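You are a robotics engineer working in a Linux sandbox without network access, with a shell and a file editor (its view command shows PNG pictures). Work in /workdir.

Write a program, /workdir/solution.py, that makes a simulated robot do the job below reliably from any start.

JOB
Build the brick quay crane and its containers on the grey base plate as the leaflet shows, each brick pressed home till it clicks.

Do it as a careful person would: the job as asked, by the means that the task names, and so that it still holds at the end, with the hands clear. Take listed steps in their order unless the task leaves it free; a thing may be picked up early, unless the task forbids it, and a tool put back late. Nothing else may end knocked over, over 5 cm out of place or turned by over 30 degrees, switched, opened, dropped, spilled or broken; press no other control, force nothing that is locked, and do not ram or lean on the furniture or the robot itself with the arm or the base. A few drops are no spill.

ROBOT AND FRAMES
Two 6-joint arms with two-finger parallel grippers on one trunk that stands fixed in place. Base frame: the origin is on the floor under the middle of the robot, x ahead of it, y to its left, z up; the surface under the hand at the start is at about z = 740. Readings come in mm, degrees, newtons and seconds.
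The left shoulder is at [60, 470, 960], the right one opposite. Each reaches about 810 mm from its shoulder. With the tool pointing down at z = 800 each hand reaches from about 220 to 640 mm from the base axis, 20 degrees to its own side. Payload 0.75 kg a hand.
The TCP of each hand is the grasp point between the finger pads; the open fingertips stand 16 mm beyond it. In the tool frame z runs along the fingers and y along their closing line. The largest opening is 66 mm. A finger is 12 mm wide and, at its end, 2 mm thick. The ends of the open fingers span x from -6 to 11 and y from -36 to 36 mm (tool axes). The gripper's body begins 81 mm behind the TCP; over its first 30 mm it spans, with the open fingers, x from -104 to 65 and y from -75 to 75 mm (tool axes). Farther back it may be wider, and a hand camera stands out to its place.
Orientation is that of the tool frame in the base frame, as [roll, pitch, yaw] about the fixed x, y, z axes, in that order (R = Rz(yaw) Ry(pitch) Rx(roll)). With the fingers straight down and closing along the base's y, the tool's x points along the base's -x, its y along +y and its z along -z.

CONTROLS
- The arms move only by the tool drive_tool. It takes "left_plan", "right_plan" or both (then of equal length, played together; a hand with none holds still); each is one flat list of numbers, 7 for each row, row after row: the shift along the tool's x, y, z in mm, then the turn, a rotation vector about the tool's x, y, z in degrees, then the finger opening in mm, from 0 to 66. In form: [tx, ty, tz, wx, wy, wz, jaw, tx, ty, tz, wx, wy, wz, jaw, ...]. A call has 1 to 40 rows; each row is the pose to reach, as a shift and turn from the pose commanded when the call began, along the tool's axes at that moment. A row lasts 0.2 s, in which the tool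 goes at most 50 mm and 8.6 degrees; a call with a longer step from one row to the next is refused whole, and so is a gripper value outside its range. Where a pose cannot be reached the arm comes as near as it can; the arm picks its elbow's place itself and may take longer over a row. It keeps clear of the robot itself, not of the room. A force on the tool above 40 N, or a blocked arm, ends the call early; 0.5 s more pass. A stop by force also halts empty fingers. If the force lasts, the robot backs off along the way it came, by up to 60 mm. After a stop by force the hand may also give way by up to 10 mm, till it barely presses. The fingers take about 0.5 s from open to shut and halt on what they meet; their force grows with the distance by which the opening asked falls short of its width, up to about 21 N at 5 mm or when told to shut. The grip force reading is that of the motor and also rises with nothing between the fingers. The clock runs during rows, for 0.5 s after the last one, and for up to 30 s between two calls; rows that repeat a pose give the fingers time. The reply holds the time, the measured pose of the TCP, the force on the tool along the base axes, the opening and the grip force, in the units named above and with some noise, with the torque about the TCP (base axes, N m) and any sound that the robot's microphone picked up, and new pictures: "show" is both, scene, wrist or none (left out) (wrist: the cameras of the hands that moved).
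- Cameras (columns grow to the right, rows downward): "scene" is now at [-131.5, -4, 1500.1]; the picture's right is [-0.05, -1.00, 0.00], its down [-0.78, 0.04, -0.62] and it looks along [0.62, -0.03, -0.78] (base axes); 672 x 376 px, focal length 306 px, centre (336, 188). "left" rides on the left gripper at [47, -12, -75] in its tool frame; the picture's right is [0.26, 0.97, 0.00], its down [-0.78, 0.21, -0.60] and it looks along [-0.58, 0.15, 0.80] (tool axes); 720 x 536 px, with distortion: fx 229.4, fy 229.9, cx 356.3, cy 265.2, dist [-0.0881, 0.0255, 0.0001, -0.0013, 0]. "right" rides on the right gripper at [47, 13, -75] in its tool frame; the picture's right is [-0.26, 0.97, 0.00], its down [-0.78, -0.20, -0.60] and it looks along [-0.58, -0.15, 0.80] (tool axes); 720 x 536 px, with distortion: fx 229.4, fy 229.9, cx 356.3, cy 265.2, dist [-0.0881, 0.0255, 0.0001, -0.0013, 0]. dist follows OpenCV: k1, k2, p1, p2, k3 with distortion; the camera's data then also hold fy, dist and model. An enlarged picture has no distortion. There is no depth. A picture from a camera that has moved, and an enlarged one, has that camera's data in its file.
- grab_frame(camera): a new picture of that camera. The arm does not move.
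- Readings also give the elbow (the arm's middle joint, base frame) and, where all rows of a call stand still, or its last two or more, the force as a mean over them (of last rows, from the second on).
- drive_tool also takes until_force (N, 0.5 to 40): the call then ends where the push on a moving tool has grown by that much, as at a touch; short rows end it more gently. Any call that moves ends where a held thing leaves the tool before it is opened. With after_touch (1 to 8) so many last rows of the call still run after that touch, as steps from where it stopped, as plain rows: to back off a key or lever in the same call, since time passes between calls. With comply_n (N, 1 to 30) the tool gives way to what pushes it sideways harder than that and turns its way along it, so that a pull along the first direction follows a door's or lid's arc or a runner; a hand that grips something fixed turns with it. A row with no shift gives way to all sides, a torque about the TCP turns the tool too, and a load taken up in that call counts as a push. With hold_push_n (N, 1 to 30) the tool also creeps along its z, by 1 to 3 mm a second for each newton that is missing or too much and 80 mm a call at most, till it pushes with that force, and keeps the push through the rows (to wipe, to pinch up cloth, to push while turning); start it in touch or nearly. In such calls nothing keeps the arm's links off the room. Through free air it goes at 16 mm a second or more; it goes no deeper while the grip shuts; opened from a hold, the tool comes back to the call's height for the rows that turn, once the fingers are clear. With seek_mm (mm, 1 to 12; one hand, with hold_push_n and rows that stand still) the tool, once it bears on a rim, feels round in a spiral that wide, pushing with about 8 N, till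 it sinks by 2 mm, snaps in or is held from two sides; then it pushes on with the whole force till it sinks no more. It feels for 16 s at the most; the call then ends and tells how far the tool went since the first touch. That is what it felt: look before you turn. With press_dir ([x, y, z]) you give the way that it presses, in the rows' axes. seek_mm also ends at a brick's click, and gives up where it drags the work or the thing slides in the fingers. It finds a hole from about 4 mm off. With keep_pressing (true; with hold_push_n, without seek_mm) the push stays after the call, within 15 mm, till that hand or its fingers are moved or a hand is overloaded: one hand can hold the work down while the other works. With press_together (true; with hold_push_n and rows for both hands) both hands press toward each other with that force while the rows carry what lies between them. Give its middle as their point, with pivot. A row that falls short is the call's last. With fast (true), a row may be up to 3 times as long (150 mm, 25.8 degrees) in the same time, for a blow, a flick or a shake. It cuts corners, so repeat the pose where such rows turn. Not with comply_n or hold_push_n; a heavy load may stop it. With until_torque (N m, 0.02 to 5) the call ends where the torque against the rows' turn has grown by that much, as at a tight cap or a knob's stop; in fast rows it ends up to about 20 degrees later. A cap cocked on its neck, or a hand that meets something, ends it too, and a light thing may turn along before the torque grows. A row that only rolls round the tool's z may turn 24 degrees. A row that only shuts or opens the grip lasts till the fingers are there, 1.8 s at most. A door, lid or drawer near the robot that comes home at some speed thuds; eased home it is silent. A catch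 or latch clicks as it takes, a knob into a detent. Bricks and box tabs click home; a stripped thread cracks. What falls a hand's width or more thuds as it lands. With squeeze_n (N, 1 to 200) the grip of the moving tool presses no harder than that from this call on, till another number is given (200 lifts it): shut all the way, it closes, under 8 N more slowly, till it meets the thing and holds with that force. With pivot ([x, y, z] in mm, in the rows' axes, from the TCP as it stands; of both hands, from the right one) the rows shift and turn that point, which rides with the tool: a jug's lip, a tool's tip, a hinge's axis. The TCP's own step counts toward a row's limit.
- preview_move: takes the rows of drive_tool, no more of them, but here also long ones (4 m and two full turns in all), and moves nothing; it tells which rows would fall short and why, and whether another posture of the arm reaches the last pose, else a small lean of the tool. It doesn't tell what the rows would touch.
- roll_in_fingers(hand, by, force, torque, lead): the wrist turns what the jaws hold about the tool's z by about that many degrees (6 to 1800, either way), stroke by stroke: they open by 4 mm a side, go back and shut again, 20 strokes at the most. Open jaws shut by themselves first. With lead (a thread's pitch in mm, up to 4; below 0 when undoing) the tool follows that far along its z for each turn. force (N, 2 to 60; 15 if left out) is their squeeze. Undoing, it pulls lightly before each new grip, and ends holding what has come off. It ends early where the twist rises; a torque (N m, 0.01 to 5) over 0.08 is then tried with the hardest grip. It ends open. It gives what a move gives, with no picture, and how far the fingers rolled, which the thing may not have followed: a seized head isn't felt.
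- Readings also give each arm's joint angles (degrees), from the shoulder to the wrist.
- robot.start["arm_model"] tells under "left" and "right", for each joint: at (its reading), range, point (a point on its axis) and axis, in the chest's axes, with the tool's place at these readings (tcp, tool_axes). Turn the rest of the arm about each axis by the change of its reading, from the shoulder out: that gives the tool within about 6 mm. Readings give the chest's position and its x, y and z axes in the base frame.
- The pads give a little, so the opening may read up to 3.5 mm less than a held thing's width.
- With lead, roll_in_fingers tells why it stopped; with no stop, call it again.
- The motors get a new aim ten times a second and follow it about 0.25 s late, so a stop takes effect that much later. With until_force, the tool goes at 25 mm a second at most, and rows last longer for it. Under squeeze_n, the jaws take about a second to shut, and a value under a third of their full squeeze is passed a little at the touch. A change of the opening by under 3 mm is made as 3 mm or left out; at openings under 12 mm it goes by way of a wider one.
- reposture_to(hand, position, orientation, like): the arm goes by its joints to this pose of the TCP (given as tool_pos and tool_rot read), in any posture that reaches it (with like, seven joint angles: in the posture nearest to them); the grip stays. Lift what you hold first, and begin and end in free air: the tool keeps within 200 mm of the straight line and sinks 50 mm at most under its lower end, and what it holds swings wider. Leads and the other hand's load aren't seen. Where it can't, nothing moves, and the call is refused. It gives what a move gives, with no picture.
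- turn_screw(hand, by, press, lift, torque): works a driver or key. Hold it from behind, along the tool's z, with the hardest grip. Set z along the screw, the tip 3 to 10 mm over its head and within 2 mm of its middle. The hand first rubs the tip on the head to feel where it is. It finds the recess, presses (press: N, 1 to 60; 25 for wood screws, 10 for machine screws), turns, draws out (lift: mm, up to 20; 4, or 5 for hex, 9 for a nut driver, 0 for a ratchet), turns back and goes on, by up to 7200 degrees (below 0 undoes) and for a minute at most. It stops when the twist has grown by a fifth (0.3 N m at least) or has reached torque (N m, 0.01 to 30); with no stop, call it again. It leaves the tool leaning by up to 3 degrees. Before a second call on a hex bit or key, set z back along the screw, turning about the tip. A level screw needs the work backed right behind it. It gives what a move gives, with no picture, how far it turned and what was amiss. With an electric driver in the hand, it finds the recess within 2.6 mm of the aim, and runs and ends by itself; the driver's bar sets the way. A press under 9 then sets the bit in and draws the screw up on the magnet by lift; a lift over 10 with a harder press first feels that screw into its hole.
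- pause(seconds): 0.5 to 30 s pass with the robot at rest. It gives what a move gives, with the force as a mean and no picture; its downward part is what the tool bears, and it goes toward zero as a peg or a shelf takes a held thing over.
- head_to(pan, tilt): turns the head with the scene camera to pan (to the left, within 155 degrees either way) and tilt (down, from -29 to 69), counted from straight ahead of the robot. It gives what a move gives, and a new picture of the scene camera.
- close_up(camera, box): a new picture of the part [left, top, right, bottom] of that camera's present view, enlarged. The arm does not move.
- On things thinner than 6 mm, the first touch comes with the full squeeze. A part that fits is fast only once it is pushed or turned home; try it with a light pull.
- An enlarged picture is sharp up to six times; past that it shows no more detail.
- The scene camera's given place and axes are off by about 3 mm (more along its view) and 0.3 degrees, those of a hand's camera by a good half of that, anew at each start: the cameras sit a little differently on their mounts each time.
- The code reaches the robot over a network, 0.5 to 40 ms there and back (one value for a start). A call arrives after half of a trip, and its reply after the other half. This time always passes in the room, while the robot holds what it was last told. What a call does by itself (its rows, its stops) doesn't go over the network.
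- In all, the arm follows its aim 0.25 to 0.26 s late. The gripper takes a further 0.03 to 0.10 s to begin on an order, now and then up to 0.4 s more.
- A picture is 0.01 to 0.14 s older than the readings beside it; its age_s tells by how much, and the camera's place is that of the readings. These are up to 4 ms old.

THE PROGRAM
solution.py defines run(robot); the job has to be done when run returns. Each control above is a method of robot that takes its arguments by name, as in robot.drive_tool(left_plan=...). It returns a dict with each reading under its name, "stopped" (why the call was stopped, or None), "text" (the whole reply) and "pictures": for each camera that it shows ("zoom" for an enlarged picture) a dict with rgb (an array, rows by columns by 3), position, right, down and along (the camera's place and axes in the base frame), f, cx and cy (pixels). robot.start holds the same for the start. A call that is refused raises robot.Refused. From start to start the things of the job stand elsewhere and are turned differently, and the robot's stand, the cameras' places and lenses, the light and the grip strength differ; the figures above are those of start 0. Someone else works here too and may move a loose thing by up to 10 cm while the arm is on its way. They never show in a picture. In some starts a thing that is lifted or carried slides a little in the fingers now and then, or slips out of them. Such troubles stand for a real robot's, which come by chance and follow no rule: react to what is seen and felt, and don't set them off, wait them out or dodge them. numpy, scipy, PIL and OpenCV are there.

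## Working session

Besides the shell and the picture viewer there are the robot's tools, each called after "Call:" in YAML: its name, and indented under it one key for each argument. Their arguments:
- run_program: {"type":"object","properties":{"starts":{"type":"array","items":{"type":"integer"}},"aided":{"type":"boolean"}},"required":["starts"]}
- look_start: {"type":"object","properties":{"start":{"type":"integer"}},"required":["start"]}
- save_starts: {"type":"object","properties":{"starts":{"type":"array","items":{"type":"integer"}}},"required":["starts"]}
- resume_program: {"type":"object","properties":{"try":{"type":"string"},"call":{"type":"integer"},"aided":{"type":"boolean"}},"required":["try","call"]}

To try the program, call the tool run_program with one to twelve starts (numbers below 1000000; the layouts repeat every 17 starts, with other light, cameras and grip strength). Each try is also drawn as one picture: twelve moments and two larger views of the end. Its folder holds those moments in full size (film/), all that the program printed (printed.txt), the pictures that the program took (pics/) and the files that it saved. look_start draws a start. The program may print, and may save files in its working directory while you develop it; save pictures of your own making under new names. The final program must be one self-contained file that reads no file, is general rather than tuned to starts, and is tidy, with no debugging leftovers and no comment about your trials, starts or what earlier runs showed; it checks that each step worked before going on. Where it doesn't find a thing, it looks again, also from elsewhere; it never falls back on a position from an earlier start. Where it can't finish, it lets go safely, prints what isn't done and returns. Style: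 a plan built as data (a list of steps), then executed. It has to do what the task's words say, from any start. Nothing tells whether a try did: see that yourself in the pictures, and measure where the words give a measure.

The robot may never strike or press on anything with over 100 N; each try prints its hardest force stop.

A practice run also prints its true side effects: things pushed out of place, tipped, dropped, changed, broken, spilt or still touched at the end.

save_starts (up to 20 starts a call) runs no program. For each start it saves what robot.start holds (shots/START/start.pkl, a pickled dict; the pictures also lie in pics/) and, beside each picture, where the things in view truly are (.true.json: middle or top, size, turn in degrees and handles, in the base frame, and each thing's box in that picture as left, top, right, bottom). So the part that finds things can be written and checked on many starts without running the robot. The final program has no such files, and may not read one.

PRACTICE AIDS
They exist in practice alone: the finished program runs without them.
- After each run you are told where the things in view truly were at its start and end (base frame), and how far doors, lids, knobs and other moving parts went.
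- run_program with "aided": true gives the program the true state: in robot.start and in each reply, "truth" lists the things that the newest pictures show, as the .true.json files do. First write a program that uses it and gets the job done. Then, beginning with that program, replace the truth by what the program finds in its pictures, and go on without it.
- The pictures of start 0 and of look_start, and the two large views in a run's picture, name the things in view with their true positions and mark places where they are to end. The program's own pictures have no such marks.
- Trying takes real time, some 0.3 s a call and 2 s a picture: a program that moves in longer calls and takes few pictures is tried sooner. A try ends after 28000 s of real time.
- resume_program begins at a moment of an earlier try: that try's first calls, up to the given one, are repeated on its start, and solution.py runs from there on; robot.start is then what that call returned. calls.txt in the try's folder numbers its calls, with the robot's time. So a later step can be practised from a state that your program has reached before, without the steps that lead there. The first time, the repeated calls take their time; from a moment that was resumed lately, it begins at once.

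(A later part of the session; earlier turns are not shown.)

```bash
cd /workdir && cat src/30_survey.py
```

```text
# -------------------------------------------------------------------------------- finding the parts

TABLE = 740.0
SURVEY_FOCUS = 1300.0                           # the focal length of the head's large picture, in pixels
CELL, MAP_CORNER, MAP_SIZE = 2.0, np.array([100.0, -850.0]), (450, 850)

# Colours are told by how they differ from the table's: the logarithms of green, red / green and blue / green.
COLOURS = {
    "table": (0, 0, 0), "shade": (-0.5, 0.05, -0.02), "grey": (-0.2, 0.1, -0.06), "white": (0.2, 0.13, -0.12),
    "black": (-1.25, 0.07, -0.04), "clear": (-1.13, 0, 0.28), "blue": (-0.75, -0.27, 0.5), "green": (-0.4, -0.7, -0.6),
    "red": (-1.1, 1.2, -0.12), "orange": (-0.65, 0.85, -0.75), "yellow": (-0.25, 0.44, -1.1),
}
FAMILIES = [("grey", "white"), ("black", "clear", "blue"), ("green",), ("red", "orange", "yellow")]
PART_COLOURS = {KINDS[step.kind].colour for step in PLAN}


def stitch(wide, tiles):
    """One large picture from close-ups of a wide one, each brought to the wide one's exposure."""
    size = (wide.size * (2.92, 1.95)).astype(int)
    rgb = np.zeros((size[1], size[0], 3), np.uint8)

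    def laid_out(picture, image):
        scale = SURVEY_FOCUS / picture.f
        return cv2.warpAffine(image, np.c_[np.eye(2) * scale, size / 2 - scale * picture.centre], tuple(size))

    reference = laid_out(wide, wide.rgb)
    for tile in tiles:
        inside = laid_out(tile, np.full(tile.rgb.shape[:2], 255, np.uint8)) == 255
        values = laid_out(tile, tile.rgb)[inside]
        gain = np.median((reference[inside][::20] + 1.0) / (values[::20] + 1.0), axis=0)
        rgb[inside] = np.clip(values * gain, 0, 255)
    right, down, along, position = wide.pose[:3].T
    return Picture(dict(rgb=rgb, f=SURVEY_FOCUS, cx=size[0] / 2, cy=size[1] / 2,
                        right=right, down=down, along=along, position=position))


def disc(radius):
    return cv2.getStructuringElement(cv2.MORPH_ELLIPSE, (2 * radius + 1,) * 2)


def largest_patch(mask):
    _, patches, sizes, _ = cv2.connectedComponentsWithStats(np.uint8(mask), connectivity=4)
    return patches == 1 + sizes[1:, cv2.CC_STAT_AREA].argmax()


def depth_in(mask):
    """How many pixels deep each one lies within the mask."""
    return cv2.distanceTransform(np.uint8(mask), cv2.DIST_L2, 5)


def colour_distance(shades, colour):
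    return norm((shades - np.float32(COLOURS[colour])) * np.float32((0.5, 1, 1)))


def on_level(camera, directions, height):
    """Where rays of a camera, given in its own frame, meet a level plane."""
    directions = directions @ camera[:3, :3].T
    return camera[:3, 3] + directions * (height - camera[2, 3]) / directions[..., 2:]


def standing(matrix, height=TABLE):
    """The nearest pose that is upright at this height."""
    return offset(*matrix[:2, 3], height, rz=yaw_of(matrix))


def looks_as_large(name, area, leeway):
    length, width = 2 * half_size(name)
    return 0.5 / leeway < area / (0.8 * length * width + 0.35 * (length + width) * KINDS[name].height) < 2 * leeway


class Part(namedtuple("Part", "name pose")):
    @property
    def stands(self):
        """Whether the part is upright on the table.  Any other loose part is a stray."""
        return self.pose[2, 3] == TABLE


class Survey:
    """A camera's view of the table: where it is bare, and what lies on it.

    The table is the largest plain patch in the picture, unless a map tells where it is.
    """

    def __init__(self, picture, ground=None):
        self.picture = picture
        smooth = cv2.GaussianBlur(picture.tone, (0, 0), 1.0)
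        change = np.hypot(*(norm(cv2.Sobel(smooth, -1, *order)) for order in ((1, 0), (0, 1)))) / (8 * picture.level)
        plain = cv2.dilate(change, np.ones((5, 5))) < 0.022
        top = self.bare = largest_patch(plain)
        if ground:
            rays = picture.rays(np.mgrid[:picture.size[0], :picture.size[1]].T)
            cells = ground.cells(on_level(picture.pose, rays, TABLE))
            top = ground.table[cells]
            self.bare = cv2.morphologyEx(np.uint8(plain & (ground.room[cells] > 0)), cv2.MORPH_OPEN, disc(16)) > 0
        self.top = cv2.fillConvexPoly(np.uint8(top), cv2.convexHull(cv2.findNonZero(np.uint8(top))), 1) > 0
        self.open = self.top & ~self.bare       # what lies on the table and is not yet accounted for
        logs = np.log(cv2.GaussianBlur(np.float32(picture.rgb), (0, 0), 1.5) + 10)
        logs = cv2.transform(logs, np.array([[0, 1, 0], [1, -1, 0], [0, -1, 1.0]]))
        weights = np.float32(self.bare[::8, ::8])
        table = cv2.GaussianBlur(logs[::8, ::8] * weights[..., None], (0, 0), 12)
        table /= cv2.GaussianBlur(weights, (0, 0), 12)[..., None] + 1e-9
        self.shades = logs - cv2.resize(table, tuple(picture.size))
        self.colours = np.argmin([colour_distance(self.shades, colour) for colour in COLOURS], axis=0)
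        self.colours[self.bare] = 0
        self.table = self.coloured(["table", "shade"]) & (depth_in(~self.bare) < 52)
        self.solid = cv2.morphologyEx(np.uint8((change > 0.045) | ~self.table), cv2.MORPH_CLOSE, disc(7))
        soft = cv2.dilate(change, disc(4)) < 0.06
        self.deep_shade = largest_patch(soft & self.coloured(["table", "shade", "grey", "black"]))
        self.by_table = cv2.dilate(cv2.erode(np.uint8(self.table), disc(2)), disc(11))

    def pixels_of(self, points):
        return self.picture.project(apply(inverse(self.picture.pose), points))

    def surroundings(self, corners, margin=12):
        """The pixels in and round a convex body's outline, as an index, and how far outside it each one lies."""
        pixels = self.pixels_of(corners)
        low, high = np.clip(np.int32([pixels.min(0) - margin, pixels.max(0) + margin]), 0, self.picture.size - 1)
        rows, columns = np.mgrid[low[1]:high[1] + 1, low[0]:high[0] + 1].reshape(2, -1)
        sides = ConvexHull(pixels).equations
        return (rows, columns), (np.c_[columns, rows] @ sides[:, :2].T + sides[:, 2]).max(1)

    def set_aside(self, shape, at):
        """Leaves a thing that was found out of all further searches."""
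        for hull in shape.hulls:
            pixels, outside = self.surroundings(apply(at, np.vstack([hull, hull + STUD_HEIGHT * UP])))
            self.open[pixels] &= outside > 3
            self.colours[pixels] *= outside > 3

    def coloured(self, colours):
        return np.isin(self.colours, [list(COLOURS).index(colour) for colour in colours])

    def lumps(self, radius):
        """Things of any colour, parted at necks that are narrower than a disc of this radius."""
        return cv2.morphologyEx(self.solid * self.open, cv2.MORPH_OPEN, disc(radius)) > 0

    def patches(self, masks, by_table=0.6):
        """The patches with this share of their border by the table: a ray through each, and its area in square mm."""
        found = []
        for mask in masks:
            mask = cv2.morphologyEx(cv2.medianBlur(np.uint8(mask & self.open), 7), cv2.MORPH_OPEN, disc(5))
            for border in cv2.findContours(mask, cv2.RETR_LIST, cv2.CHAIN_APPROX_NONE)[0]:
                moments = cv2.moments(border)
                if moments["m00"] > 100 and self.by_table[border[:, 0, 1], border[:, 0, 0]].mean() >= by_table:
                    ray = self.picture.rays(np.array([moments["m10"], moments["m01"]]) / moments["m00"])
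                    depth = norm(on_level(self.picture.pose, ray, TABLE) - self.picture.pose[:3, 3]) / norm(ray)
                    area = moments["m00"] * (depth / self.picture.f) ** 2
                    if all(norm(ray - other) * depth > 5 or abs(area / size - 1) > 0.4 for other, size in found):
                        found.append((ray, area))
        return found

    def fit(self, shape, finds):
        """The best fit of an upright shape on the table near what a search has found."""
        camera, fits = self.picture.pose, [Fit(pose(), 0.0, 0)]
        for found in finds:
            at = pose(on_level(camera, found.pose[:3, 3], TABLE), (camera @ found.pose)[:3, :3])
            fit = fit_shape(self.picture, shape, inverse(camera) @ at, (), (2, 1.2, 1), (20, 20, 0.3, 0.3, 0.3, 10))
            fits.append(fit._replace(pose=standing(camera @ fit.pose)))
        return max(fits, key=lambda fit: fit.score)

    def match(self, name, ray, leeway, built=()):
        kind, shape, camera = KINDS[name], shape_of(name, built), self.picture.pose
        foot = on_level(camera, ray, TABLE + kind.height / 2) - kind.height / 2 * UP
        yaws = np.arange(0, 360 if built else symmetry(name), 18 / kind.length)
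        guesses = [inverse(camera) @ offset(*foot, rz=yaw) for yaw in yaws]
        reach = (6 + 5 * kind.length) * np.sqrt(leeway)
        return self.fit(shape, search_far(self.picture, shape, guesses, reach, 2 + kind.length // 2))

    def likeness(self, name, fit):
        """A fit's score, less what speaks against it in the colours within and round its outline."""
        corners = apply(fit.pose, shape_of(name).hulls[0])
        if not self.picture.shows(self.pixels_of(corners)).all():
            return 0.0
        pixels, outside = self.surroundings(corners)
        colour = KINDS[name].colour
        shade = np.median(self.shades[pixels][outside < -1], axis=0)
        excess = colour_distance(shade, colour) - min(colour_distance(shade, other) for other in PART_COLOURS)
        around = self.colours[pixels][(outside > 5) & (outside < 10)]
        spill, clutter = np.mean(around == list(COLOURS).index(colour)), np.mean(around > 1)
        return fit.score - excess - spill / 2 - max(0.0, clutter - 0.4) - self.bare[pixels][outside < -1].mean()

    def find_plate(self, built, last):
        """The base plate with these steps built on it.  It is first looked for round where it last was."""
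        shape, fits = shape_of("base plate", built), []
        if last is not None:
            guesses = [inverse(self.picture.pose) @ standing(last) @ offset(x, y, rz=yaw)
                       for x, y, yaw in product((-80, 0, 80), (-80, 0, 80), either_way(6, 2))]
            fits.append(self.fit(shape, search_near(self.picture, shape, guesses, 45, (), 4)))
        if not fits or fits[0].score < least_score("base plate") + 0.1:
            patches, leeway = self.patches([self.coloured(FAMILIES[0]), self.lumps(30)]), 2 if built else 1
            fits += [self.match("base plate", ray, leeway, built) for ray, area in patches
                     if looks_as_large("base plate", area, leeway)]
        best = max(fits, key=lambda fit: fit.worth, default=None)
        if best is None or best.score < least_score("base plate"):
            return None
        self.set_aside(shape, best.pose)
        return best.pose

    def find_parts(self, names, leeway=1):
        """Those of the named parts that are seen standing on the table; a second, wider search follows the first."""
        sites = []
        for ray, area in self.patches([*map(self.coloured, FAMILIES), self.lumps(9), self.lumps(17)]):
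            fits, site = {}, {}
            for name in set(names):
                if looks_as_large(name, area, leeway):
                    body = KINDS[name][1:]
                    fit = fits[body] = fits.get(body) or self.match(name, ray, leeway)
                    site[name] = fit._replace(score=self.likeness(name, fit))
            if site:
                sites.append(site)
        places, distinct = [], []
        for site in sorted(sites, key=lambda site: -max(fit.score for fit in site.values())):
            place = max(site.values(), key=lambda fit: fit.score).pose[:3, 3]
            if all(norm(place - other) > 20 for other in places):
                places.append(place)
                distinct.append(site)
        scores = np.array([[site[name].score if name in site else -1 for site in distinct] + [0.3] * len(names)
                           for name in names])
        chosen = linear_sum_assignment(scores, maximize=True)[1]
        found = [Part(name, distinct[k][name].pose) for name, k in zip(names, chosen) if k < len(distinct)]
        for part in found:
            self.set_aside(shape_of(part.name), part.pose)
        missing = [name for name, k in zip(names, chosen) if k >= len(distinct)]
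        return found + (self.find_parts(missing, 4) if missing and leeway == 1 else [])

    def leads(self, name, plate):
        """Rays to all that has about the part's size, and has its colour or lies beside the base plate."""
        colour = KINDS[name].colour
        patches = self.patches([self.coloured(colours) for colours in ([colour], *FAMILIES) if colour in colours], 0)
        self.set_aside(shape_of("base plate"), plate)
        patches += self.patches([self.lumps(7)], 0.3)
        return [ray for ray, area in patches if looks_as_large(name, area, 2)]

    def hidden_parts(self, names, found, known):
        """Parts that were known before and are not found now, where something else than the table shows."""
        hidden = []
        for part in known:
            distances = [norm((other.pose - part.pose)[:3, 3]) for other in found + hidden if other.name == part.name]
            pixels, outside = self.surroundings(apply(part.pose, shape_of(part.name).hulls[0]))
            covered = np.sum(self.table[pixels][outside < 0]) <= 0.6 * np.sum(outside < 0)
            if covered and len(distances) < names.count(part.name) and min(distances, default=np.inf) > 25:
                hidden.append(part)
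                self.set_aside(shape_of(part.name), part.pose)
        return hidden

    def ground(self):
        """A map of all else that stands on the table.  One view tells no heights, so things count as steep hills."""
        x, y = np.mgrid[:MAP_SIZE[0], :MAP_SIZE[1]] * CELL + MAP_CORNER[:, None, None]
        pixels = np.float32(self.pixels_of(np.dstack([x, y, np.full_like(x, TABLE)])))
        free = np.uint8(self.top & (self.table | self.deep_shade | ~self.open))
        free = cv2.morphologyEx(free, cv2.MORPH_CLOSE, disc(4))
        free = largest_patch(cv2.morphologyEx(free, cv2.MORPH_OPEN, disc(6)))
        before = ~np.maximum.accumulate(free[::-1], axis=0)[::-1] & free.any(0)       # below the table's front edge
        tall = ~np.maximum.accumulate(free, axis=0)                                   # no table shows behind it
        free, before, tall = (cv2.remap(np.uint8(mask), pixels, None, cv2.INTER_NEAREST)
                              for mask in (free, before, tall))
        inward = CELL * depth_in((free + before == 0) & (x > x[free > 0].min()))
        rims = 65 * cv2.dilate(np.float32((inward > 25) & (tall == 0)), disc(int(28 / CELL)))
        ramps = 2.1 * CELL * np.cumsum(np.maximum.accumulate(cv2.dilate(tall, disc(2)), axis=0), axis=0)
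        heights = np.max([np.minimum(2.1 * inward, 200), rims, np.minimum(ramps, 280)], axis=0)
        return Ground(np.float32(heights), free > 0)


class Ground:
    """Heights over the table, cell by cell, and the cells where the table is known to be."""

    def __init__(self, heights, table):
        self.heights, self.table = heights, table

    @staticmethod
    def cells(points):
        cells = np.clip(np.int32((points[..., :2] - MAP_CORNER) / CELL + 0.5), 0, np.array(MAP_SIZE) - 1)
        return cells[..., 0], cells[..., 1]

    def with_parts(self, parts):
        heights = self.heights.copy()
        for part in sorted(parts, key=lambda part: part.pose[2, 3]):
            corners = apply(part.pose, shape_of(part.name).hulls[0])
            outline = cv2.convexHull(np.int32(np.c_[self.cells(corners)[::-1]]))
            cv2.fillConvexPoly(heights, outline, corners[:, 2].max() + STUD_HEIGHT - TABLE)
        return Ground(heights, self.table)

    def grown(self, margin):
        heights = cv2.dilate(self.heights, disc(int(margin / CELL)))
        return Ground(heights + np.float32(margin), self.table)

    def depth(self, points):
        """How deep each set of points lies in what stands on the table."""
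        heights = self.heights[self.cells(points)]
        return norm(np.clip(TABLE + heights - points[..., 2], 0, 40) * (heights > 0))

    def has_room_for(self, part):
        corners = apply(part.pose, shape_of(part.name).hulls[0])
        return corners[:, 2].min() > TABLE - 5 and self.depth(corners.mean(0, keepdims=True)) < 2

    def floors(self, camera, ray, reach):
        """Spots on the table, or on what stands on it, where a part that is seen along this ray may rest."""
        around, spots = np.vstack([share * reach * ring(16) for share in (0, 0.4, 0.7, 1)]), []
        for level in np.unique(np.round(self.heights)):
            spot = on_level(camera, ray, TABLE + level + 12) - 12 * UP
            by_table = self.table[self.cells(spot + (reach + 25) * ring(16))].mean() > 0.3
            if by_table and (np.abs(self.heights[self.cells(spot + around)] - level) <= 0.5).any():
                spots.append(spot)
        return spots

    @cached_property
    def room(self):
        """The distance from each cell to the nearest that is not bare table."""
        return CELL * depth_in(self.table & (self.heights == 0))
```

```bash
cd /workdir && cat src/40_arm.py src/50_hand.py
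```

```text
# -------------------------------------------------------------------------------- the arms

class Trouble(Exception):
    """A step went otherwise than planned."""


class Stopped(Trouble):
    """The robot ended a move by itself."""


TROUBLES = (Trouble, ValueError, QhullError, cv2.error)     # a picture that makes no sense is a trouble as well


class Rig:
    """The robot, its newest readings and what it has heard."""

    def __init__(self, robot):
        self.robot, self.readings = robot, robot.start
        self.clicks = 0                         # the clicks of the present step, less the pops of loosened parts

    @property
    def clicked(self):
        return self.clicks > 0

    def call(self, control, **arguments):
        try:
            reply = getattr(self.robot, control)(**arguments)
        except self.robot.Refused as refusal:
            raise Trouble(f"{control} was refused: {refusal}") from refusal
        if "right_tool_pos" in reply:
            self.readings = reply
        sounds = str(reply.get("heard"))
        self.clicks += sounds.count("click") - sounds.count("pop")
        return reply

    def close_up(self, camera, box):
        return Picture(self.call("close_up", camera=camera, box=[int(round(v)) for v in box])["pictures"]["zoom"])

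    def head_picture(self, pan, tilt):
        wide = Picture(self.call("head_to", pan=pan, tilt=tilt)["pictures"]["scene"])
        tile = wide.size * wide.f / SURVEY_FOCUS
        centres = [wide.centre + 0.97 * tile * shift for shift in product((-1, 0, 1), (-0.5, 0.5))]
        return stitch(wide, [self.close_up("scene", np.r_[at - tile / 2, at + tile / 2]) for at in centres])


DOWN = np.diag([-1.0, 1.0, -1.0, 1.0])          # the tool with its fingers down
UPPER_ARM_OFFSET = 11.2                         # the upper arm leans this much more than its joint reads
TRUNK_FRONT, TRUNK_TOP = 222.0, 835.0           # the robot keeps a gripper's body out of this corner
ROW_TURN = 7.5
DESCENT, WRIST_WAY = 25.0, (2, -2, 2)           # a descent's length, and how far the wrist's joints turn in it
STIFFNESS = np.array([4.9, 4.9, 4.9, 2.0, 2.0, 2.0])        # N m for each degree that a joint trails its command


class Arm:
    """One arm.  Its joints are swing, shoulder, elbow, forearm roll, wrist pitch and wrist roll."""

    def __init__(self, rig, side):
        self.rig, self.side = rig, side
        start = rig.robot.start
        model = start["arm_model"][side]
        points = np.array(list(model["point"]) + [model["tcp"]]) + start["chest position"]
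        self.shoulder = points[1]
        self.lengths = norm(np.diff(points[1::2], axis=0))
        self.ranges = np.delete(np.array(model["range"], float), 2, axis=0)
        self.ranges[1:3] += [[UPPER_ARM_OFFSET], [-UPPER_ARM_OFFSET]]
        self.ranges[[2, 4], 0] = 10             # keeps the elbow and the wrist from being straight
        self.errors = np.zeros(9)               # what the joints' readings and the shoulder's place are off by
        self.trail = np.zeros(6)                # how much more than foreseen the joints trail after a descent
        self.exact = None                       # the tool's pose as a picture gives it, until the arm moves again
        self.aim, self.jaw, self.anchored = self.read_pose(), self.gap, False

    def read(self, name):
        return np.array(self.rig.readings[f"{self.side}_{name}"], float)

    def read_pose(self):
        if self.exact is not None:
            return self.exact
        return pose(self.read("tool_pos"), Rotation.from_euler("xyz", self.read("tool_rot"), degrees=True).as_matrix())

    @property
    def gap(self):
        return float(np.clip(self.read("finger_gap"), 0, 66))

    @property
    def joints(self):
        return self.solve(self.read_pose())

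    @property
    def pose(self):
        return self.true_tool(self.joints, self.errors)

    def solve(self, tools):
        """The joints that give these poses to an arm without errors."""
        upper, fore, hand = self.lengths
        x, y, z = np.moveaxis(tools[..., :3, 3] - hand * tools[..., :3, 2] - self.shoulder, -1, 0)
        elbow = np.arccos(np.clip((x * x + y * y + z * z - upper ** 2 - fore ** 2) / (2 * upper * fore), -1, 1))
        lean = np.arctan2(np.hypot(x, y), z) - np.arctan2(fore * np.sin(elbow), upper + fore * np.cos(elbow))
        swing = np.arctan2(y, x)
        forearm = Rotation.from_euler("ZY", np.stack([swing, lean + elbow], -1).reshape(-1, 2)).inv().as_matrix()
        wrist = np.moveaxis(forearm.reshape(tools[..., :3, :3].shape) @ tools[..., :3, :3], (-2, -1), (0, 1))
        return np.degrees(np.stack([swing, lean, elbow, np.arctan2(wrist[1, 2], wrist[0, 2]),
                                    np.arccos(np.clip(wrist[2, 2], -1, 1)), np.arctan2(wrist[2, 1], -wrist[2, 0])], -1))

    def tool(self, joints):
        upper = Rotation.from_euler("ZY", joints[:2], degrees=True).as_matrix()
        fore = upper @ turn(y=joints[2])
        hand = fore @ Rotation.from_euler("ZYZ", joints[3:], degrees=True).as_matrix()
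        return pose(self.shoulder + self.lengths @ [upper[:, 2], fore[:, 2], hand[:, 2]], hand)

    def true_tool(self, joints, errors):
        return pose(errors[6:]) @ self.tool(joints + errors[:6])

    def joints_for(self, tools):
        return self.solve(pose(-self.errors[6:]) @ tools) - self.errors[:6]

    def spare(self, tools):
        """How many degrees these poses leave to the joint that is nearest its limit."""
        return (np.ptp(self.ranges, axis=1) / 2 - np.abs(self.joints_for(tools) - self.ranges.mean(1))).min(-1)

    def drawn_in(self, tool, reach=597.0):
        """The pose, shifted level toward the shoulder as far as it takes to be within reach."""
        wrist = apply(tool, (0, 0, -self.lengths[2])) - self.shoulder - self.errors[6:]
        excess = max(0.0, norm(wrist[:2]) - np.sqrt(reach ** 2 - wrist[2] ** 2))
        return pose(-excess * wrist * (1, 1, 0) / norm(wrist[:2])) @ tool

    def line(self, first, last, count):
        """Poses along a straight line, turning the way that the wrist can."""
        places = np.linspace(first[:3, 3], last[:3, 3], count + 1)[1:]
        postures = np.linspace(self.joints_for(first), self.joints_for(last), count + 1)[1:]
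        return [self.drawn_in(pose(place, self.true_tool(joints, self.errors)[:3, :3]), 602.0)
                for place, joints in zip(places, postures)]

    def jacobian(self, joints, point):
        """How a point that rides on the tool moves, in mm for each degree of each joint."""
        here = apply(self.tool(joints), point)
        return np.array([apply(self.tool(joints + step), point) - here for step in 0.01 * np.eye(6)]).T / 0.01

    def sag(self, joints):
        reach = norm((self.tool(joints)[:3, 3] - self.shoulder)[:2])
        return np.array([0, 0.16 + 0.0021 * reach, 0.3, 0, 0, 0])

    @property
    def command(self):
        if not self.anchored:
            self.anchor()
        return self.solve(self.aim)

    def play(self, commands):
        """Plays joint commands, one in each row."""
        self.exact = None
        for first in range(0, len(commands), 20):
            aims = np.array([self.tool(command) for command in commands[first:first + 20]])
            rows = [np.r_[offset_of(shift), self.jaw] for shift in inverse(self.aim) @ aims]
            reply = self.rig.call("drive_tool", **{f"{self.side}_plan": np.ravel(rows).tolist()})
            self.aim = aims[-1]
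            self.anchored &= "out of reach" not in reply["text"]
            if reply["stopped"]:
                self.aim, self.anchored = self.read_pose(), False
                raise Stopped(f"the {self.side} arm was {reply['stopped']}")

    def anchor(self):
        """Rows count from the robot's own last command, which is not known at the start and after a stop."""
        self.aim = self.read_pose()
        for lift in (0, 8, 20):
            aim = raised(self.tool(self.joints - self.sag(self.joints)), lift)
            angles = Rotation.from_matrix(aim[:3, :3]).as_euler("xyz", degrees=True)
            with suppress(Trouble):
                self.rig.call("reposture_to", hand=self.side, position=aim[:3, 3].tolist(),
                              orientation=angles.tolist(), like=self.read("joint angles").tolist())
                self.aim, self.anchored, self.exact = aim, True, None
                return

    def steps_through(self, commands, pace):
        """Rows from the present command through these ones, at most `pace` mm apart."""
        rows = [self.command]
        for command in commands:
            step = offset_of(inverse(self.tool(rows[-1])) @ self.tool(command))
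            count = max(norm(step[:3]) / pace, norm(step[3:]) / ROW_TURN, np.abs(command - rows[-1]).max() / 12)
            rows += list(np.linspace(rows[-1], command, int(count) + 2)[1:])
        return rows[1:]

    def move(self, *tools, pace=40.0):
        """Takes the tool through these poses, to within a few mm."""
        if self.spare(np.array(tools)).min() < 0:
            raise Trouble(f"the {self.side} arm cannot reach that far")
        rows = self.steps_through([joints - self.sag(joints) for joints in self.joints_for(np.array(tools))], pace)
        self.play(rows + rows[-1:])
        if norm(self.pose[:3, 3] - tools[-1][:3, 3]) > 25:
            self.anchored = False
            raise Trouble(f"the {self.side} arm fell short")

    def rising(self, heights):
        """Commands that go straight up.  The first one takes up the shoulder's slack, so that nothing is dragged."""
        postures = self.joints_for(np.array([self.drawn_in(raised(self.pose, up), 604.0) for up in (0, *heights)]))
        return [joints - self.sag(joints) * (1, 1.9, 1, 1, 1, 1) for joints in postures]

    def rise(self, height):
        self.play(self.steps_through(self.rising(height * np.array([0.3, 0.6, 1])), 12))

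    def descend(self, goal, beyond=0.0):
        """Comes straight down to the goal, slowly and with each joint turning one way, so that friction repeats.

        To land on something there, it aims a little beyond.
        """
        if self.spare(goal) < 0:
            raise Trouble(f"the {self.side} arm cannot reach that far")
        joints = self.joints_for(raised(goal, -beyond))
        rates, sag = self.jacobian(joints, TIP), self.sag(joints)
        way = np.r_[np.linalg.solve(rates[:, :3], DESCENT * UP - rates[:, 3:] @ WRIST_WAY), WRIST_WAY]
        command = joints - sag - np.clip(way, -1, 1) * (0.17, 0.7 * sag[1], 0.45, 0.15, 0.2, 0.15) - self.trail
        lift_off = self.rising([9]) if self.pose[2, 3] < goal[2, 3] + DESCENT / 2 else []
        way_down = [command + share * way for share in np.linspace(0.9, 0, 10)]
        self.play(self.steps_through(lift_off + [command + way], 15) + way_down)

    def make_up_for(self, goal, landed):
        """Corrects the next descent by what the last one missed.  One that has landed tells nothing of the height."""
        miss = (apply(self.pose, TIP) - apply(goal, TIP)) * (1, 1, not landed)
        if self.anchored and norm(miss) < 9:
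            self.trail += np.linalg.pinv(self.jacobian(self.joints, TIP)) @ miss * (0.45 if norm(miss) < 1.5 else 0.85)
            self.trail[5] += 0.6 * rotvec(inverse(goal) @ self.pose)[2]
            self.trail = np.clip(self.trail, -0.8, 0.8)

    def pushing(self, joints, force, point, ways):
        """The command that pushes down with a point on the tool, while the joints turn these ways (1 to -1)."""
        torques = -force * np.degrees(self.jacobian(joints, point)[2]) / 1000
        return joints - self.sag(joints) * (1 - 0.7 * ways) + torques / STIFFNESS

    def press(self, force, point):
        rows = list(np.linspace(self.command, self.pushing(self.joints, force, point, 1 if force else 0.5), 6)[1:])
        self.play(rows + rows[-1:])

    def drag(self, shift):
        """Slides what the fingertips rest on over the table."""
        postures = self.joints_for(np.array([pose(share * shift) @ self.pose for share in np.linspace(0, 1, 14)]))
        ways = np.sign(postures[-1] - postures[0])
        self.play(self.steps_through([self.pushing(joints, 7, TIP, ways) for joints in postures], 10))
        self.press(0, TIP)

    def press_home(self, point, forces):
        """Presses harder and harder till a click is heard, and lets up again."""
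        with suppress(Stopped):
            for force in forces:
                if not self.rig.clicked:
                    self.press(force, point)
        self.press(0, point)

    def set_jaw(self, opening):
        self.jaw = float(opening)
        self.play([self.command] * 2)


# -------------------------------------------------------------------------------- the hands' cameras

HAND_VIEW = (120, 0, 600, 357)
ERROR_SPREAD = np.array([1.3, 0.2, 0.33, 3, 3, 2.5, 12, 4, 1.2])


class Hand(Arm):
    """An arm with its camera.  Whatever it sees standing on the table teaches it its own errors."""

    def __init__(self, rig, side):
        super().__init__(rig, side)
        self.lens = Picture(rig.robot.start["pictures"][side])
        self.given_mount = self.mount = inverse(self.read_pose()) @ self.lens.pose
        self.doubt = self.first_doubt()
        self.load = None                        # the held part, in the tool's frame
        self.shunned = []                       # poses at which something has lately gone wrong
        self.calibrated = False

    def first_doubt(self):
        """The covariance of the errors.  They are large at the wrist, but mostly cancel at the fingertips."""
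        joints = self.solve(offset(*self.shoulder[:2] + (480, 0), TABLE) @ DOWN)
        slopes = np.c_[self.jacobian(joints, TIP), np.eye(3)] / 6
        return np.linalg.inv(np.diag(ERROR_SPREAD ** -2) + slopes.T @ slopes)

    def camera(self, picture, errors=None):
        joints = self.solve(picture.pose @ inverse(self.given_mount))
        return self.true_tool(joints, self.errors if errors is None else errors) @ self.mount

    def look(self, box=HAND_VIEW):
        picture = self.rig.close_up(self.side, box)
        self.exact = picture.pose @ inverse(self.given_mount)
        return picture

    def fingers(self):
        return finger_shape(round(self.gap)), inverse(self.mount)

    def screens(self):
        """What stands in the camera's view: the fingers and the held part."""
        load = [(shape_of(self.load.name), inverse(self.mount) @ self.load.pose)] if self.load else []
        return [self.fingers()] + load

    def find_mount(self, pictures):
        """Measures where the camera sits from the open fingertips."""
        tips, shifts = finger_shape(self.gap, FINGER_CUTS[:2]), []
        guesses = [inverse(self.given_mount) @ offset(x, y) for x, y in product((-2.5, 0, 2.5), repeat=2)]
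        for picture in pictures:
            fits = [fit_shape(picture, tips, guess, (), (7, 4, 2, 1.2), (3, 3, 2, 0.1, 0.1, 0.1)) for guess in guesses]
            shifts.append(inverse(max(fits, key=lambda fit: fit.score).pose)[:3, 3])
        self.mount = pose(np.median(shifts, axis=0), self.given_mount[:3, :3])

    def sensitivity(self, picture, expected):
        """How the arm's errors shift and turn a thing that is seen, along the thing's own axes."""
        seen_at = inverse(self.camera(picture)) @ expected
        return np.array([offset_of(inverse(expected) @ self.camera(picture, self.errors + step) @ seen_at)
                         for step in 0.01 * np.eye(9)]).T / 0.01

    def learn(self, picture, fit, expected):
        """A Kalman step.  A thing that has been moved still tells the table's height and tilt."""
        self.doubt += np.diag((0.018 * ERROR_SPREAD) ** 2)
        slopes = self.sensitivity(picture, expected)
        miss = offset_of(inverse(expected) @ self.camera(picture) @ fit.pose)
        for shift, spin in ((2, 0.7), (50, 20)):
            leeway = np.diag(np.square([shift, shift, 0.5, 0.25, 0.25, spin]))
            spread = slopes @ self.doubt @ slopes.T + 4 * fit.doubt + leeway
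            if miss @ np.linalg.solve(spread, miss) < 20:
                gain = self.doubt @ slopes.T @ np.linalg.inv(spread)
                self.errors, self.doubt = self.errors - gain @ miss, self.doubt - gain @ slopes @ self.doubt
                return

    def spot(self, picture, shape, expected, reach):
        """Fits a thing that stands on the table within `reach` of where it is expected; the pose is the camera's."""
        slopes, screens = self.sensitivity(picture, expected), self.screens()
        unsure = np.sqrt(np.diag(slopes @ self.doubt @ slopes.T))
        guess = inverse(self.camera(picture)) @ expected
        guesses = [guess @ offset(z=z, rz=yaw) for z in either_way(2 * unsure[2], 250 / shape.length)
                   for yaw in either_way(2 * unsure[5] + reach / 4, 160 / shape.length)]
        slack = (20, 20, 0.4 + 2 * unsure[2], *np.maximum(unsure[3:5], 0.15), 10)
        fits = [fit_shape(picture, shape, found.pose, screens, slack=slack)
                for found in search_near(picture, shape, guesses, reach + 2.5 * unsure[:2].max(), screens, keep=4)]
        fit = max(fits, key=lambda fit: fit.worth, default=Fit(guess, 0.0, 0))
        return counted_off(picture, shape, fit, screens) if reach >= PITCH / 2 else fit

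    def locate(self, picture, shape, expected, reach):
        """Spots a thing and learns from it.  The pose is the room's."""
        fit, screens = self.spot(picture, shape, expected, reach), self.screens()
        free = fit_shape(picture, shape, fit.pose, screens, (1.5, 1))
        if free.score > 0.6 and free.count > 150:
            self.learn(picture, free, expected)
        level = inverse(self.camera(picture)) @ standing(self.camera(picture) @ fit.pose, expected[2, 3])
        fit = fit_shape(picture, shape, level, screens, (2.5, 1.5, 1), (20, 20, 0.4, 0.25, 0.25, 10))
        return fit._replace(pose=self.camera(picture) @ fit.pose)

    def locate_stray(self, picture, shape, expected, reach):
        guess, screens = inverse(self.camera(picture)) @ expected, self.screens()
        level_axes = np.argsort(np.abs(expected[2, :3]))[:2]
        fits = [fit_shape(picture, shape, found.pose, screens, (6, 4, 2.5, 1.5), (2, 2, 2, 4, 4, 4))
                for found in search_near(picture, shape, [guess], reach + 3, screens, 4, level_axes)]
        fit = max(fits, key=lambda fit: fit.worth, default=Fit(guess, 0.0, 0))
        return fit._replace(pose=self.camera(picture) @ fit.pose)

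    def make_out(self, name, spots):
        """Enlarges the view of some spots, which lie behind one another, and fits a part that lies on one of them."""
        sight = apply(inverse(self.pose @ self.mount), spots[0])
        half = self.lens.size / 2 * min(self.lens.f / (2.4 * sight[2]), 1)
        middle = np.clip(self.lens.project(sight), half, self.lens.size - half)
        picture = self.look(np.r_[middle - half, middle + half])
        camera = self.camera(picture)
        fit = fit_lying(picture, name, inverse(camera) @ np.array([*map(pose, spots)]), self.screens())
        middle = apply(self.mount @ fit.pose, [shape_of(name).middle])
        hidden = fit.count < 50 or finger_shape(66).hides(self.mount[:3, 3], middle).any()
        return fit._replace(pose=camera @ fit.pose, score=0.0 if hidden else fit.score)

    def calibrate(self, pictures, things):
        """Finds the errors that most of the things in these pictures agree on, and then refines them."""
        self.find_mount(pictures)
        self.errors, self.doubt = np.zeros(9), self.first_doubt()
        sights = []
        for picture in pictures:
            places = apply(inverse(self.camera(picture)), [at[:3, 3] + 10 * UP for _, at in things])
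            sights += [(picture, *things[k]) for k in np.argsort(norm(places))[:8]
                       if picture.shows(picture.project(places[k]), 40)]
        slopes, misses = np.zeros((len(sights), 6, 9)), np.zeros((len(sights), 6))
        for k, (picture, shape, at) in enumerate(sights):
            if shape.length < 70 and (fit := self.spot(picture, shape, at, 6)).score > 0.42:
                sureness = np.linalg.inv(np.linalg.cholesky(9 * fit.doubt + np.diag([2, 2, 1, 1, 1, 1])))
                slopes[k] = sureness @ self.sensitivity(picture, at)
                misses[k] = sureness @ offset_of(inverse(at) @ self.camera(picture) @ fit.pose)
        known = np.linalg.inv(self.doubt)
        for leeway in (12, 6, 4, 3, 2, 2, 2):
            weights = (1 + (norm(misses + slopes @ self.errors) / leeway) ** 2) ** -2
            self.doubt = np.linalg.inv(known + np.einsum("n,nij,nik", weights, slopes, slopes))
            self.errors = -self.doubt @ np.einsum("n,nij,ni", weights, slopes, misses)
        for sight in sights:
            self.locate(*sight, 4)
        self.calibrated = True

    def grip(self, part):
        """Shuts the fingers on a part, which they centre and partly square.  Gives the ways in which it may sit."""
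        shape, opening, held = shape_of(part.name), self.jaw, inverse(self.pose) @ part.pose
        closing = held[1, :3]
        across = closing * ((1, 1, 0) if KINDS[part.name].form == "round" else abs(closing) == abs(closing).max())
        across /= norm(across)
        self.set_jaw(0)
        if not np.ptp(shape.hulls[0] @ across) - 4 < self.gap < opening - 5:
            self.set_jaw(opening)
            raise Trouble(f"the fingers did not get hold of the {part.name}")
        pads = apply(inverse(held), TIP - 6 * UP)
        pinched = apply(held, pads - (pads - shape.middle) @ across * across)
        roll, _, twist = np.degrees(np.arcsin(np.cross(held[:3, :3] @ across, (0, 1, 0))))
        shares = product(*(np.linspace(angle, 0, int(abs(angle) / 3.5) + 1) for angle in (roll, twist)))
        ways = [offset(*pinched * (1, 0, 1), rx=rx, rz=rz) @ pose(-pinched) @ held for rx, rz in shares]
        self.load = Part(part.name, ways[0])
        return ways

    def release(self, opening):
        self.set_jaw(opening)
        self.load = None

    def look_at_load(self):
        name, held = self.load
        pixels = self.lens.project(apply(inverse(self.mount) @ held, shape_of(name).hulls[0]))
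        return self.look(np.clip([pixels.min(0) - 16, pixels.max(0) + 22], 0, self.lens.size).ravel())

    def measure_load(self, ways=None):
        """Finds where the held part sits, if it can.  The pads leave it free to slide along them and to pitch."""
        name = self.load.name
        if self.gap < 8:
            self.load = None
            raise Trouble(f"the {name} has left the fingers")
        shape, picture, screens = shape_of(name), self.look_at_load(), [self.fingers()]
        guesses = inverse(self.mount) @ np.array(ways or [self.load.pose])
        reach, skew = (2.5, 0.4) if len(guesses) == 1 else (7, 2)
        spin = 3 if KINDS[name].form == "round" and not is_narrow(name) else skew
        depth = 0.03 if is_narrow(name) else 1

        def best_fit(guesses, reach, axes, slack):
            fits = [fit_shape(picture, shape, found.pose, screens, (6, 4, 2.5, 1.5), slack)
                    for found in search_near(picture, shape, guesses, reach, screens, 3, axes)]
            return max(fits, key=lambda fit: fit.score, default=Fit(guesses[0], 0.0, 0))

        fit = best_fit(guesses, reach, (0, 1), (2, 1, depth, skew, 1, spin))
        moved = len(guesses) == 1 and norm((fit.pose - guesses[0])[:3, 3]) > (1.2 if ways else 0.6)
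        if moved or fit.score < 0.52:
            pitched = [guesses[0] @ offset(ry=pitch) for pitch in either_way(24, 3)]
            slid = best_fit(pitched, 12, (0, 2), (3, 1, 3, skew, 4, spin))
            margin = (0.3 if moved and not ways else 1.2) / np.sqrt(slid.count + 1)
            fit = slid if slid.score > max(fit.score + margin, least_score(name)) else fit
        if KINDS[name].length > 2:
            fit = counted_off(picture, shape, fit, screens)
        if seen := fit.score > least_score(name) - 0.05:
            self.load = Part(name, self.mount @ fit.pose)
        return seen

    def lowest_point(self, load_at):
        """How high the lowest point of the fingers is when the held part has this pose."""
        return apply(load_at @ inverse(self.load.pose), hand_points(round(self.gap), 0))[:, 2].min()
```

```bash
cd /workdir && cat src/60_planner.py
```

```text
# -------------------------------------------------------------------------------- choosing grasps and ways

HOVER = 55.0
CLEARANCE = 22.0
RELAY_COST = 2.5

# A hand takes the part that stands at `source` by a grasp (the tool's pose in the part's frame) and with this opening.
# It fits it at a seat in the base plate's frame or, with no seat, puts it down at the best of the places.
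Carry = namedtuple("Carry", "cost hand source grasp opening seat places", defaults=[None] * 6)
Places = namedtuple("Places", "poses costs")


def opening_for(name):
    return KINDS[name].width * PITCH + 16


def span_of(name, twist):
    """How wide a part is between fingers that are turned against it by this much."""
    length, width = 2 * half_size(name)
    across, along = np.cos(np.radians(twist)), abs(np.sin(np.radians(twist)))
    return min((width + 20 * along) / across, width * across + length * along)


@lru_cache(maxsize=None)
def grasps_of(name, along, most_lean, most_roll):
    """Grasps across the part's width, with their leans and rolls.  A flat part is taken right down at the table."""
    tip = 0.0 if is_flat(name) else 6.0
    half = (KINDS[name].height - tip) / 2
    along = 5.0 if KINDS[name].form == "slope" else along
    options = np.array(list(product((0, 180), either_way(most_lean, 6), either_way(most_roll * (tip > 0), 7))))
    grasps = []
    for flip, lean, roll in options:
        height = tip + half * np.cos(np.radians(lean)) + 5.1 * np.sin(np.radians(abs(lean))) + 0.3 * abs(roll)
        attitude = offset(along, 0, height, rz=flip) @ offset(rx=roll) @ offset(ry=lean) @ DOWN
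        grasps.append(attitude @ offset(-PAD_X, 0, half - TIP_Z))
    return np.array(grasps), np.abs(options[:, 1]), np.abs(options[:, 2])


def turned(name, matrix, span=360):
    """The poses in which the part stands just as it does in this one."""
    return matrix @ np.array([offset(rz=yaw) for yaw in range(0, span, symmetry(name))])


def carried(points, tools):
    return points @ tools[:, :3, :3].transpose(0, 2, 1) + tools[:, None, :3, 3]


def tool_costs(hand, tools, gap, ground, least_spare=0.8):
    """What speaks against working at each of these poses: joints near their limits, and things in the way."""
    spare = np.minimum(hand.spare(tools), hand.spare(raised(tools, 30)) + 3)
    usable = spare > least_spare
    costs = np.where(usable, 0.04 * np.maximum(least_spare + 8 - spare, 0) ** 2, np.inf)
    for margin, weight, most in ((2, 0.35, 200), (8, 0.05, 20)):
        costs[usable] += weight * np.minimum(ground.depth(carried(hand_points(gap, margin), tools[usable])), most)
    x, _, z = carried(BODY_POINTS, tools[usable]).T
    costs[usable] += np.maximum(np.where(x < TRUNK_FRONT, TRUNK_TOP, TABLE + 6) - z, 0).max(0, initial=0)
    costs[usable] += np.maximum(TABLE - 1 - carried(hand_points(gap, 0), tools[usable])[..., 2], 0).max(1)
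    for shunned in hand.shunned:
        costs += 2 * ((norm((tools - shunned)[..., :2, 3]) < 25) & (norm((tools - shunned)[..., :3, 0]) < 0.4))
    return costs


def best_picks(hand, name, places, grasps, gap, ground):
    """For each place and grasp: the least cost of taking the part, and the part's pose that goes with it."""
    sources = turned(name, places[:, None])
    costs = tool_costs(hand, sources[:, :, None] @ grasps, gap, ground)
    return costs.min(1), np.take_along_axis(sources, costs.argmin(1)[..., None, None], 1)


def loose_picks(hand, part, ground):
    """The best ways to take a part that is only to be moved.  If need be it is taken aslant or off its middle."""
    name, kind = part.name, KINDS[part.name]
    twists = () if kind.form == "round" else (22, -22) if kind.form == "slope" else (22, -22, 42, -42)
    alongs = either_way(half_size(name)[0] - PITCH, 32 if kind.length > 4 else 16) if kind.length > 3 else [0.0]
    options = [(along, 0, 16) for along in alongs] + [(0.0, twist, 10) for twist in (0, *twists)]
    picks = []
    for along, twist, room in options:
        grasps, leans, rolls = grasps_of(name, along, 54, 14)
        grasps, opening = offset(rz=twist) @ grasps, min(round(span_of(name, twist)) + room, 66)
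        (costs,), (sources,) = best_picks(hand, name, part.pose[None], grasps, opening, ground)
        costs += (leans / 30) ** 2 + (rolls / 8) ** 2 + abs(twist) / 12 + (along / 70) ** 2 + (16 - room) / 8
        picks += [Carry(costs[k], hand, sources[k], grasps[k], opening) for k in np.argsort(costs)[:6]]
    return sorted(picks, key=lambda pick: pick.cost)[:16]


def stray_picks(hand, part, ground):
    """The best ways to take a stray by its middle, from any side."""
    shape, picks = shape_of(part.name), []
    sides = [pose(), offset(rz=90), offset(rx=90)]
    sides = [offset(rz=twist) for twist in range(0, 180, 15)] if KINDS[part.name].form == "round" else sides
    leans = np.array([offset(ry=lean) @ offset(rz=flip) @ DOWN for lean, flip in product(range(0, 360, 5), (0, 180))])
    for side, beyond in product(sides, (-1, 2, 5)):
        span = round(np.ptp(shape.edges[:, :3] @ side[:3, 1]))
        if span < 52:
            grasps = pose(shape.middle) @ side @ leans @ offset(-PAD_X, 0, beyond - TIP_Z)
            tools = part.pose @ grasps
            costs = np.max([tool_costs(hand, tools, gap, ground) for gap in (span, span + 14)], axis=0)
            costs += (6 * tools[:, 2, 1]) ** 2 + (2 + 2 * tools[:, 2, 2]) ** 2 + (5 - beyond) / 4
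            picks += [Carry(cost, hand, part.pose.copy(), grasp, span + 14) for cost, grasp in zip(costs, grasps)]
    return sorted(picks, key=lambda pick: pick.cost)[:120]


def free_places(name, ground, hands, plate):
    """Poses with room for the part and the fingers on the bare table, close to the hands and the base plate."""
    spots = np.mgrid[220:700:20, -600:500:20].reshape(2, -1).T
    spine = np.linspace(-1, 1, 9)[:, None] * np.r_[np.ptp(half_size(name)), 0, 0]
    distances = [norm(spots - point[:2]) for point in (plate[:3, 3], *(hand.shoulder for hand in hands))]
    distances[0] = distances[0] + 250
    places = set()
    for yaw in range(0, symmetry(name), 15):
        room = ground.room[ground.cells(spots[:, None] + (spine @ turn(z=yaw).T)[:, :2])].min(1) - half_size(name)[1]
        for pair, wanted in product(combinations(distances, 2), (25, 70)):
            order = np.argsort(np.max(pair, axis=0) + 4 * np.maximum(wanted - room, 0))
            places.update((*spots[k], yaw) for k in order[room[order] > 14][:6])
    return np.array([offset(x, y, TABLE, rz=yaw) for x, y, yaw in sorted(places)]).reshape(-1, 4, 4)


def righting_places(name, ground, hands, plate):
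    """Free places for a part that is held in any way.  They cost the less, the easier it is to get upright from there.

    An end that is too thin to stand on is set down aslant, so that the part tips onto its foot.
    """
    spots = free_places(name, ground, hands, plate)
    ends = (68,) if is_flat(name) else (90, -45) if KINDS[name].form == "slope" else (90,)
    attitudes = [offset(rx=roll) for roll in (0, 90, 180)] + [offset(ry=pitch) for pitch in ends]
    ways = [resting(name, offset(rz=yaw) @ attitude)
            for yaw, attitude in product(range(0, 360, max(symmetry(name), 90)), attitudes)]
    poses = (spots[:, None] @ np.array(ways)).reshape(-1, 4, 4)
    grasps, leans, _ = grasps_of(name, 0.0, 42, 0)
    onward = [best_picks(hand, name, poses, grasps[leans == lean], opening_for(name), ground)[0].min(1) + lean / 8
              for hand, lean in product(hands, (0, 42))]
    cramped = np.maximum(60 - ground.room[ground.cells(poses[:, :3, 3])], 0) / 40
    return Places(poses, np.minimum(np.min(onward, axis=0), 12) + cramped)


def outlook_costs(tools, plate):
    """A hand's camera sees more of the studs from over the plate's middle."""
    costs = norm((tools @ (47, 0, 0, 1) - plate[:, 3])[..., :2]) / 150
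    return costs - costs.min()


def fitting_costs(hand, step, plate, ground):
    """The seats and the grasps for a step, and what speaks against each pair of them."""
    grasps, leans, _ = grasps_of(step.kind, studs_under(step).mean(0)[0], 30, 0)
    seats = turned(step.kind, pose(seat_of(step)), 180)
    tools = plate @ seats[:, None] @ grasps
    costs = tool_costs(hand, tools, opening_for(step.kind) - 4, ground, 4)
    return seats, grasps, costs + outlook_costs(tools, plate) + (leans / 13) ** 2


def last_carries(hands, step, places, plate, ground):
    """The best carry from each of the places to the step's seat."""
    best, opening = [Carry(np.inf)] * len(places), opening_for(step.kind)
    for hand in hands:
        seats, grasps, fitting = fitting_costs(hand, step, plate, ground)
        good = np.argsort(fitting.min(0))[:len(grasps) if len(places) == 1 else 8]
        costs, sources = best_picks(hand, step.kind, places, grasps[good], opening, ground)
        costs += fitting.min(0)[good]
        for i, k in enumerate(costs.argmin(1)):
            if costs[i, k] < best[i].cost:
                seat = seats[fitting[:, good[k]].argmin()]
                best[i] = Carry(costs[i, k], hand, sources[i, k], grasps[good[k]], opening, seat)
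    return best


def best_place(hand, name, grasp, opening, places, ground):
    """The least cost of putting a part down by this grasp, and the part's pose that goes with it."""
    poses = turned(name, places.poses[:, None])
    costs = tool_costs(hand, poses @ grasp, opening, ground, 3) + places.costs[:, None]
    return costs.min(), poses.reshape(-1, 4, 4)[costs.argmin()]


def best_move(name, picks, places, ground):
    """The best carry from one of the picks to one of the places."""
    best = Carry(np.inf)
    for pick in sorted(picks, key=lambda pick: pick.cost):
        if RELAY_COST + pick.cost + places.costs.min(initial=np.inf) < best.cost:
            cost, _ = best_place(pick.hand, name, pick.grasp, pick.opening, places, ground)
            move = pick._replace(cost=RELAY_COST + pick.cost + cost, places=places)
            best = min(best, move, key=lambda carry: carry.cost)
    return best


def best_relay(hands, step, part, plate, ground, later_ground):
    """The best carry to a free place, counting what it will cost to go on from there when the step is due."""
    poses = free_places(part.name, later_ground, hands, plate)
    onward = [carry.cost for carry in last_carries(hands, step, poses, plate, later_ground)]
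    places = Places(poses, np.minimum(onward, 10 + norm((poses - plate)[:, :2, 3]) / 100))
    return best_move(part.name, [pick for hand in hands for pick in loose_picks(hand, part, ground)], places, ground)


def best_righting(hands, part, plate, ground):
    """The best carry that stands a stray upright on the table, or at least brings it nearer to that."""
    places = righting_places(part.name, ground, hands, plate)
    return best_move(part.name, [pick for hand in hands for pick in stray_picks(hand, part, ground)], places, ground)


def next_carry(hands, step, part, plate, ground):
    """The first carry on the cheapest way of a loose part to its seat."""
    direct, = last_carries(hands, step, part.pose[None], plate, ground)
    if direct.cost < RELAY_COST:
        return direct
    return min(direct, best_relay(hands, step, part, plate, ground, ground), key=lambda carry: carry.cost)


def best_poke(hands, plate, spot, ground, shift):
    """The hand and the pose in which shut fingers best stand on a spot of the plate, also once that is shifted."""
    options = np.array(list(product(range(0, 360, 90), either_way(30, 6), either_way(14, 7))))
    tools = plate @ np.array([offset(*spot, rz=yaw) @ offset(rx=roll) @ offset(ry=lean) @ DOWN @ pose(-TIP)
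                              for yaw, lean, roll in options])
    costs = np.array([tool_costs(hand, raised(tools, STUD_HEIGHT + 3), 0, ground, 3)
                      + 100 * (hand.spare(pose(shift) @ tools) < 3)
                      + norm(hand.joints_for(tools) - hand.joints) / 200 for hand in hands])
    costs += 3 * outlook_costs(tools, plate) + (options[:, 1] / 13) ** 2 + (options[:, 2] / 6) ** 2
    which, best = np.unravel_index(costs.argmin(), costs.shape)
    return hands[which], tools[best]


def plate_shift(hands, steps, plate, ground, loose):
    """How the base plate is best shifted for these steps; not at all while the first one's seat is within reach."""
    def reach_cost(step, shift):
        return min(20, *(fitting_costs(hand, step, pose(shift) @ plate, ground)[2].min() for hand in hands))

    def cost(shift):
        covered = foot + shift
        return (sum(reach_cost(step, shift) for step in steps) + norm(shift) / 15 + crowd.depth(covered) / 20
                + 100 * np.mean(~crowd.table[crowd.cells(covered)]))

    if reach_cost(steps[0], np.zeros(3)) < 6:
        return np.zeros(3)
    foot, crowd = apply(plate, shape_of("base plate").edges[::7, :3] * (1.1, 1.2, 0)), ground.with_parts(loose)
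    return min([np.zeros(3)] + [length * way for length in (25, 45, 70, 100) for way in ring(12)], key=cost)


def plan_way(hand, goal, ground):
    """Poses that lead the tool to the goal: up, across and down, no higher and no farther round than need be."""
    points = hand_points(round(max(hand.gap, hand.jaw)), 0)
    if hand.load:
        points = np.vstack([points, apply(hand.load.pose, shape_of(hand.load.name).edges[::5, :3])])
    start, ground, ways = hand.pose, ground.grown(CLEARANCE), []
    for level, pull in product(TABLE + np.array([75, 100, 125, 150, 180, 220, 280, 350]), (0, 50, 120)):
        first, last = (hand.drawn_in(pose([-pull * (end[0, 3] > 450), 0, max(level - end[2, 3], 0)]) @ end)
                       for end in (start, goal))
        way, cost = [], 2.0 * pull
        for here, there in ((start, first), (first, last), (last, goal)):
            length = norm((there - here)[:3, 3]) + np.abs(hand.joints_for(there) - hand.joints_for(here)).max()
            leg = np.array(hand.line(here, there, int(length / 35) + 1))
            cost += length * (1 + ground.depth(carried(points, leg)).mean() + 1000 * (hand.spare(leg).min() < 0))
            way += list(leg) if length > 1 or there is goal else []
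        ways.append((cost, way))
    return min(ways, key=lambda way: way[0])[1]
```

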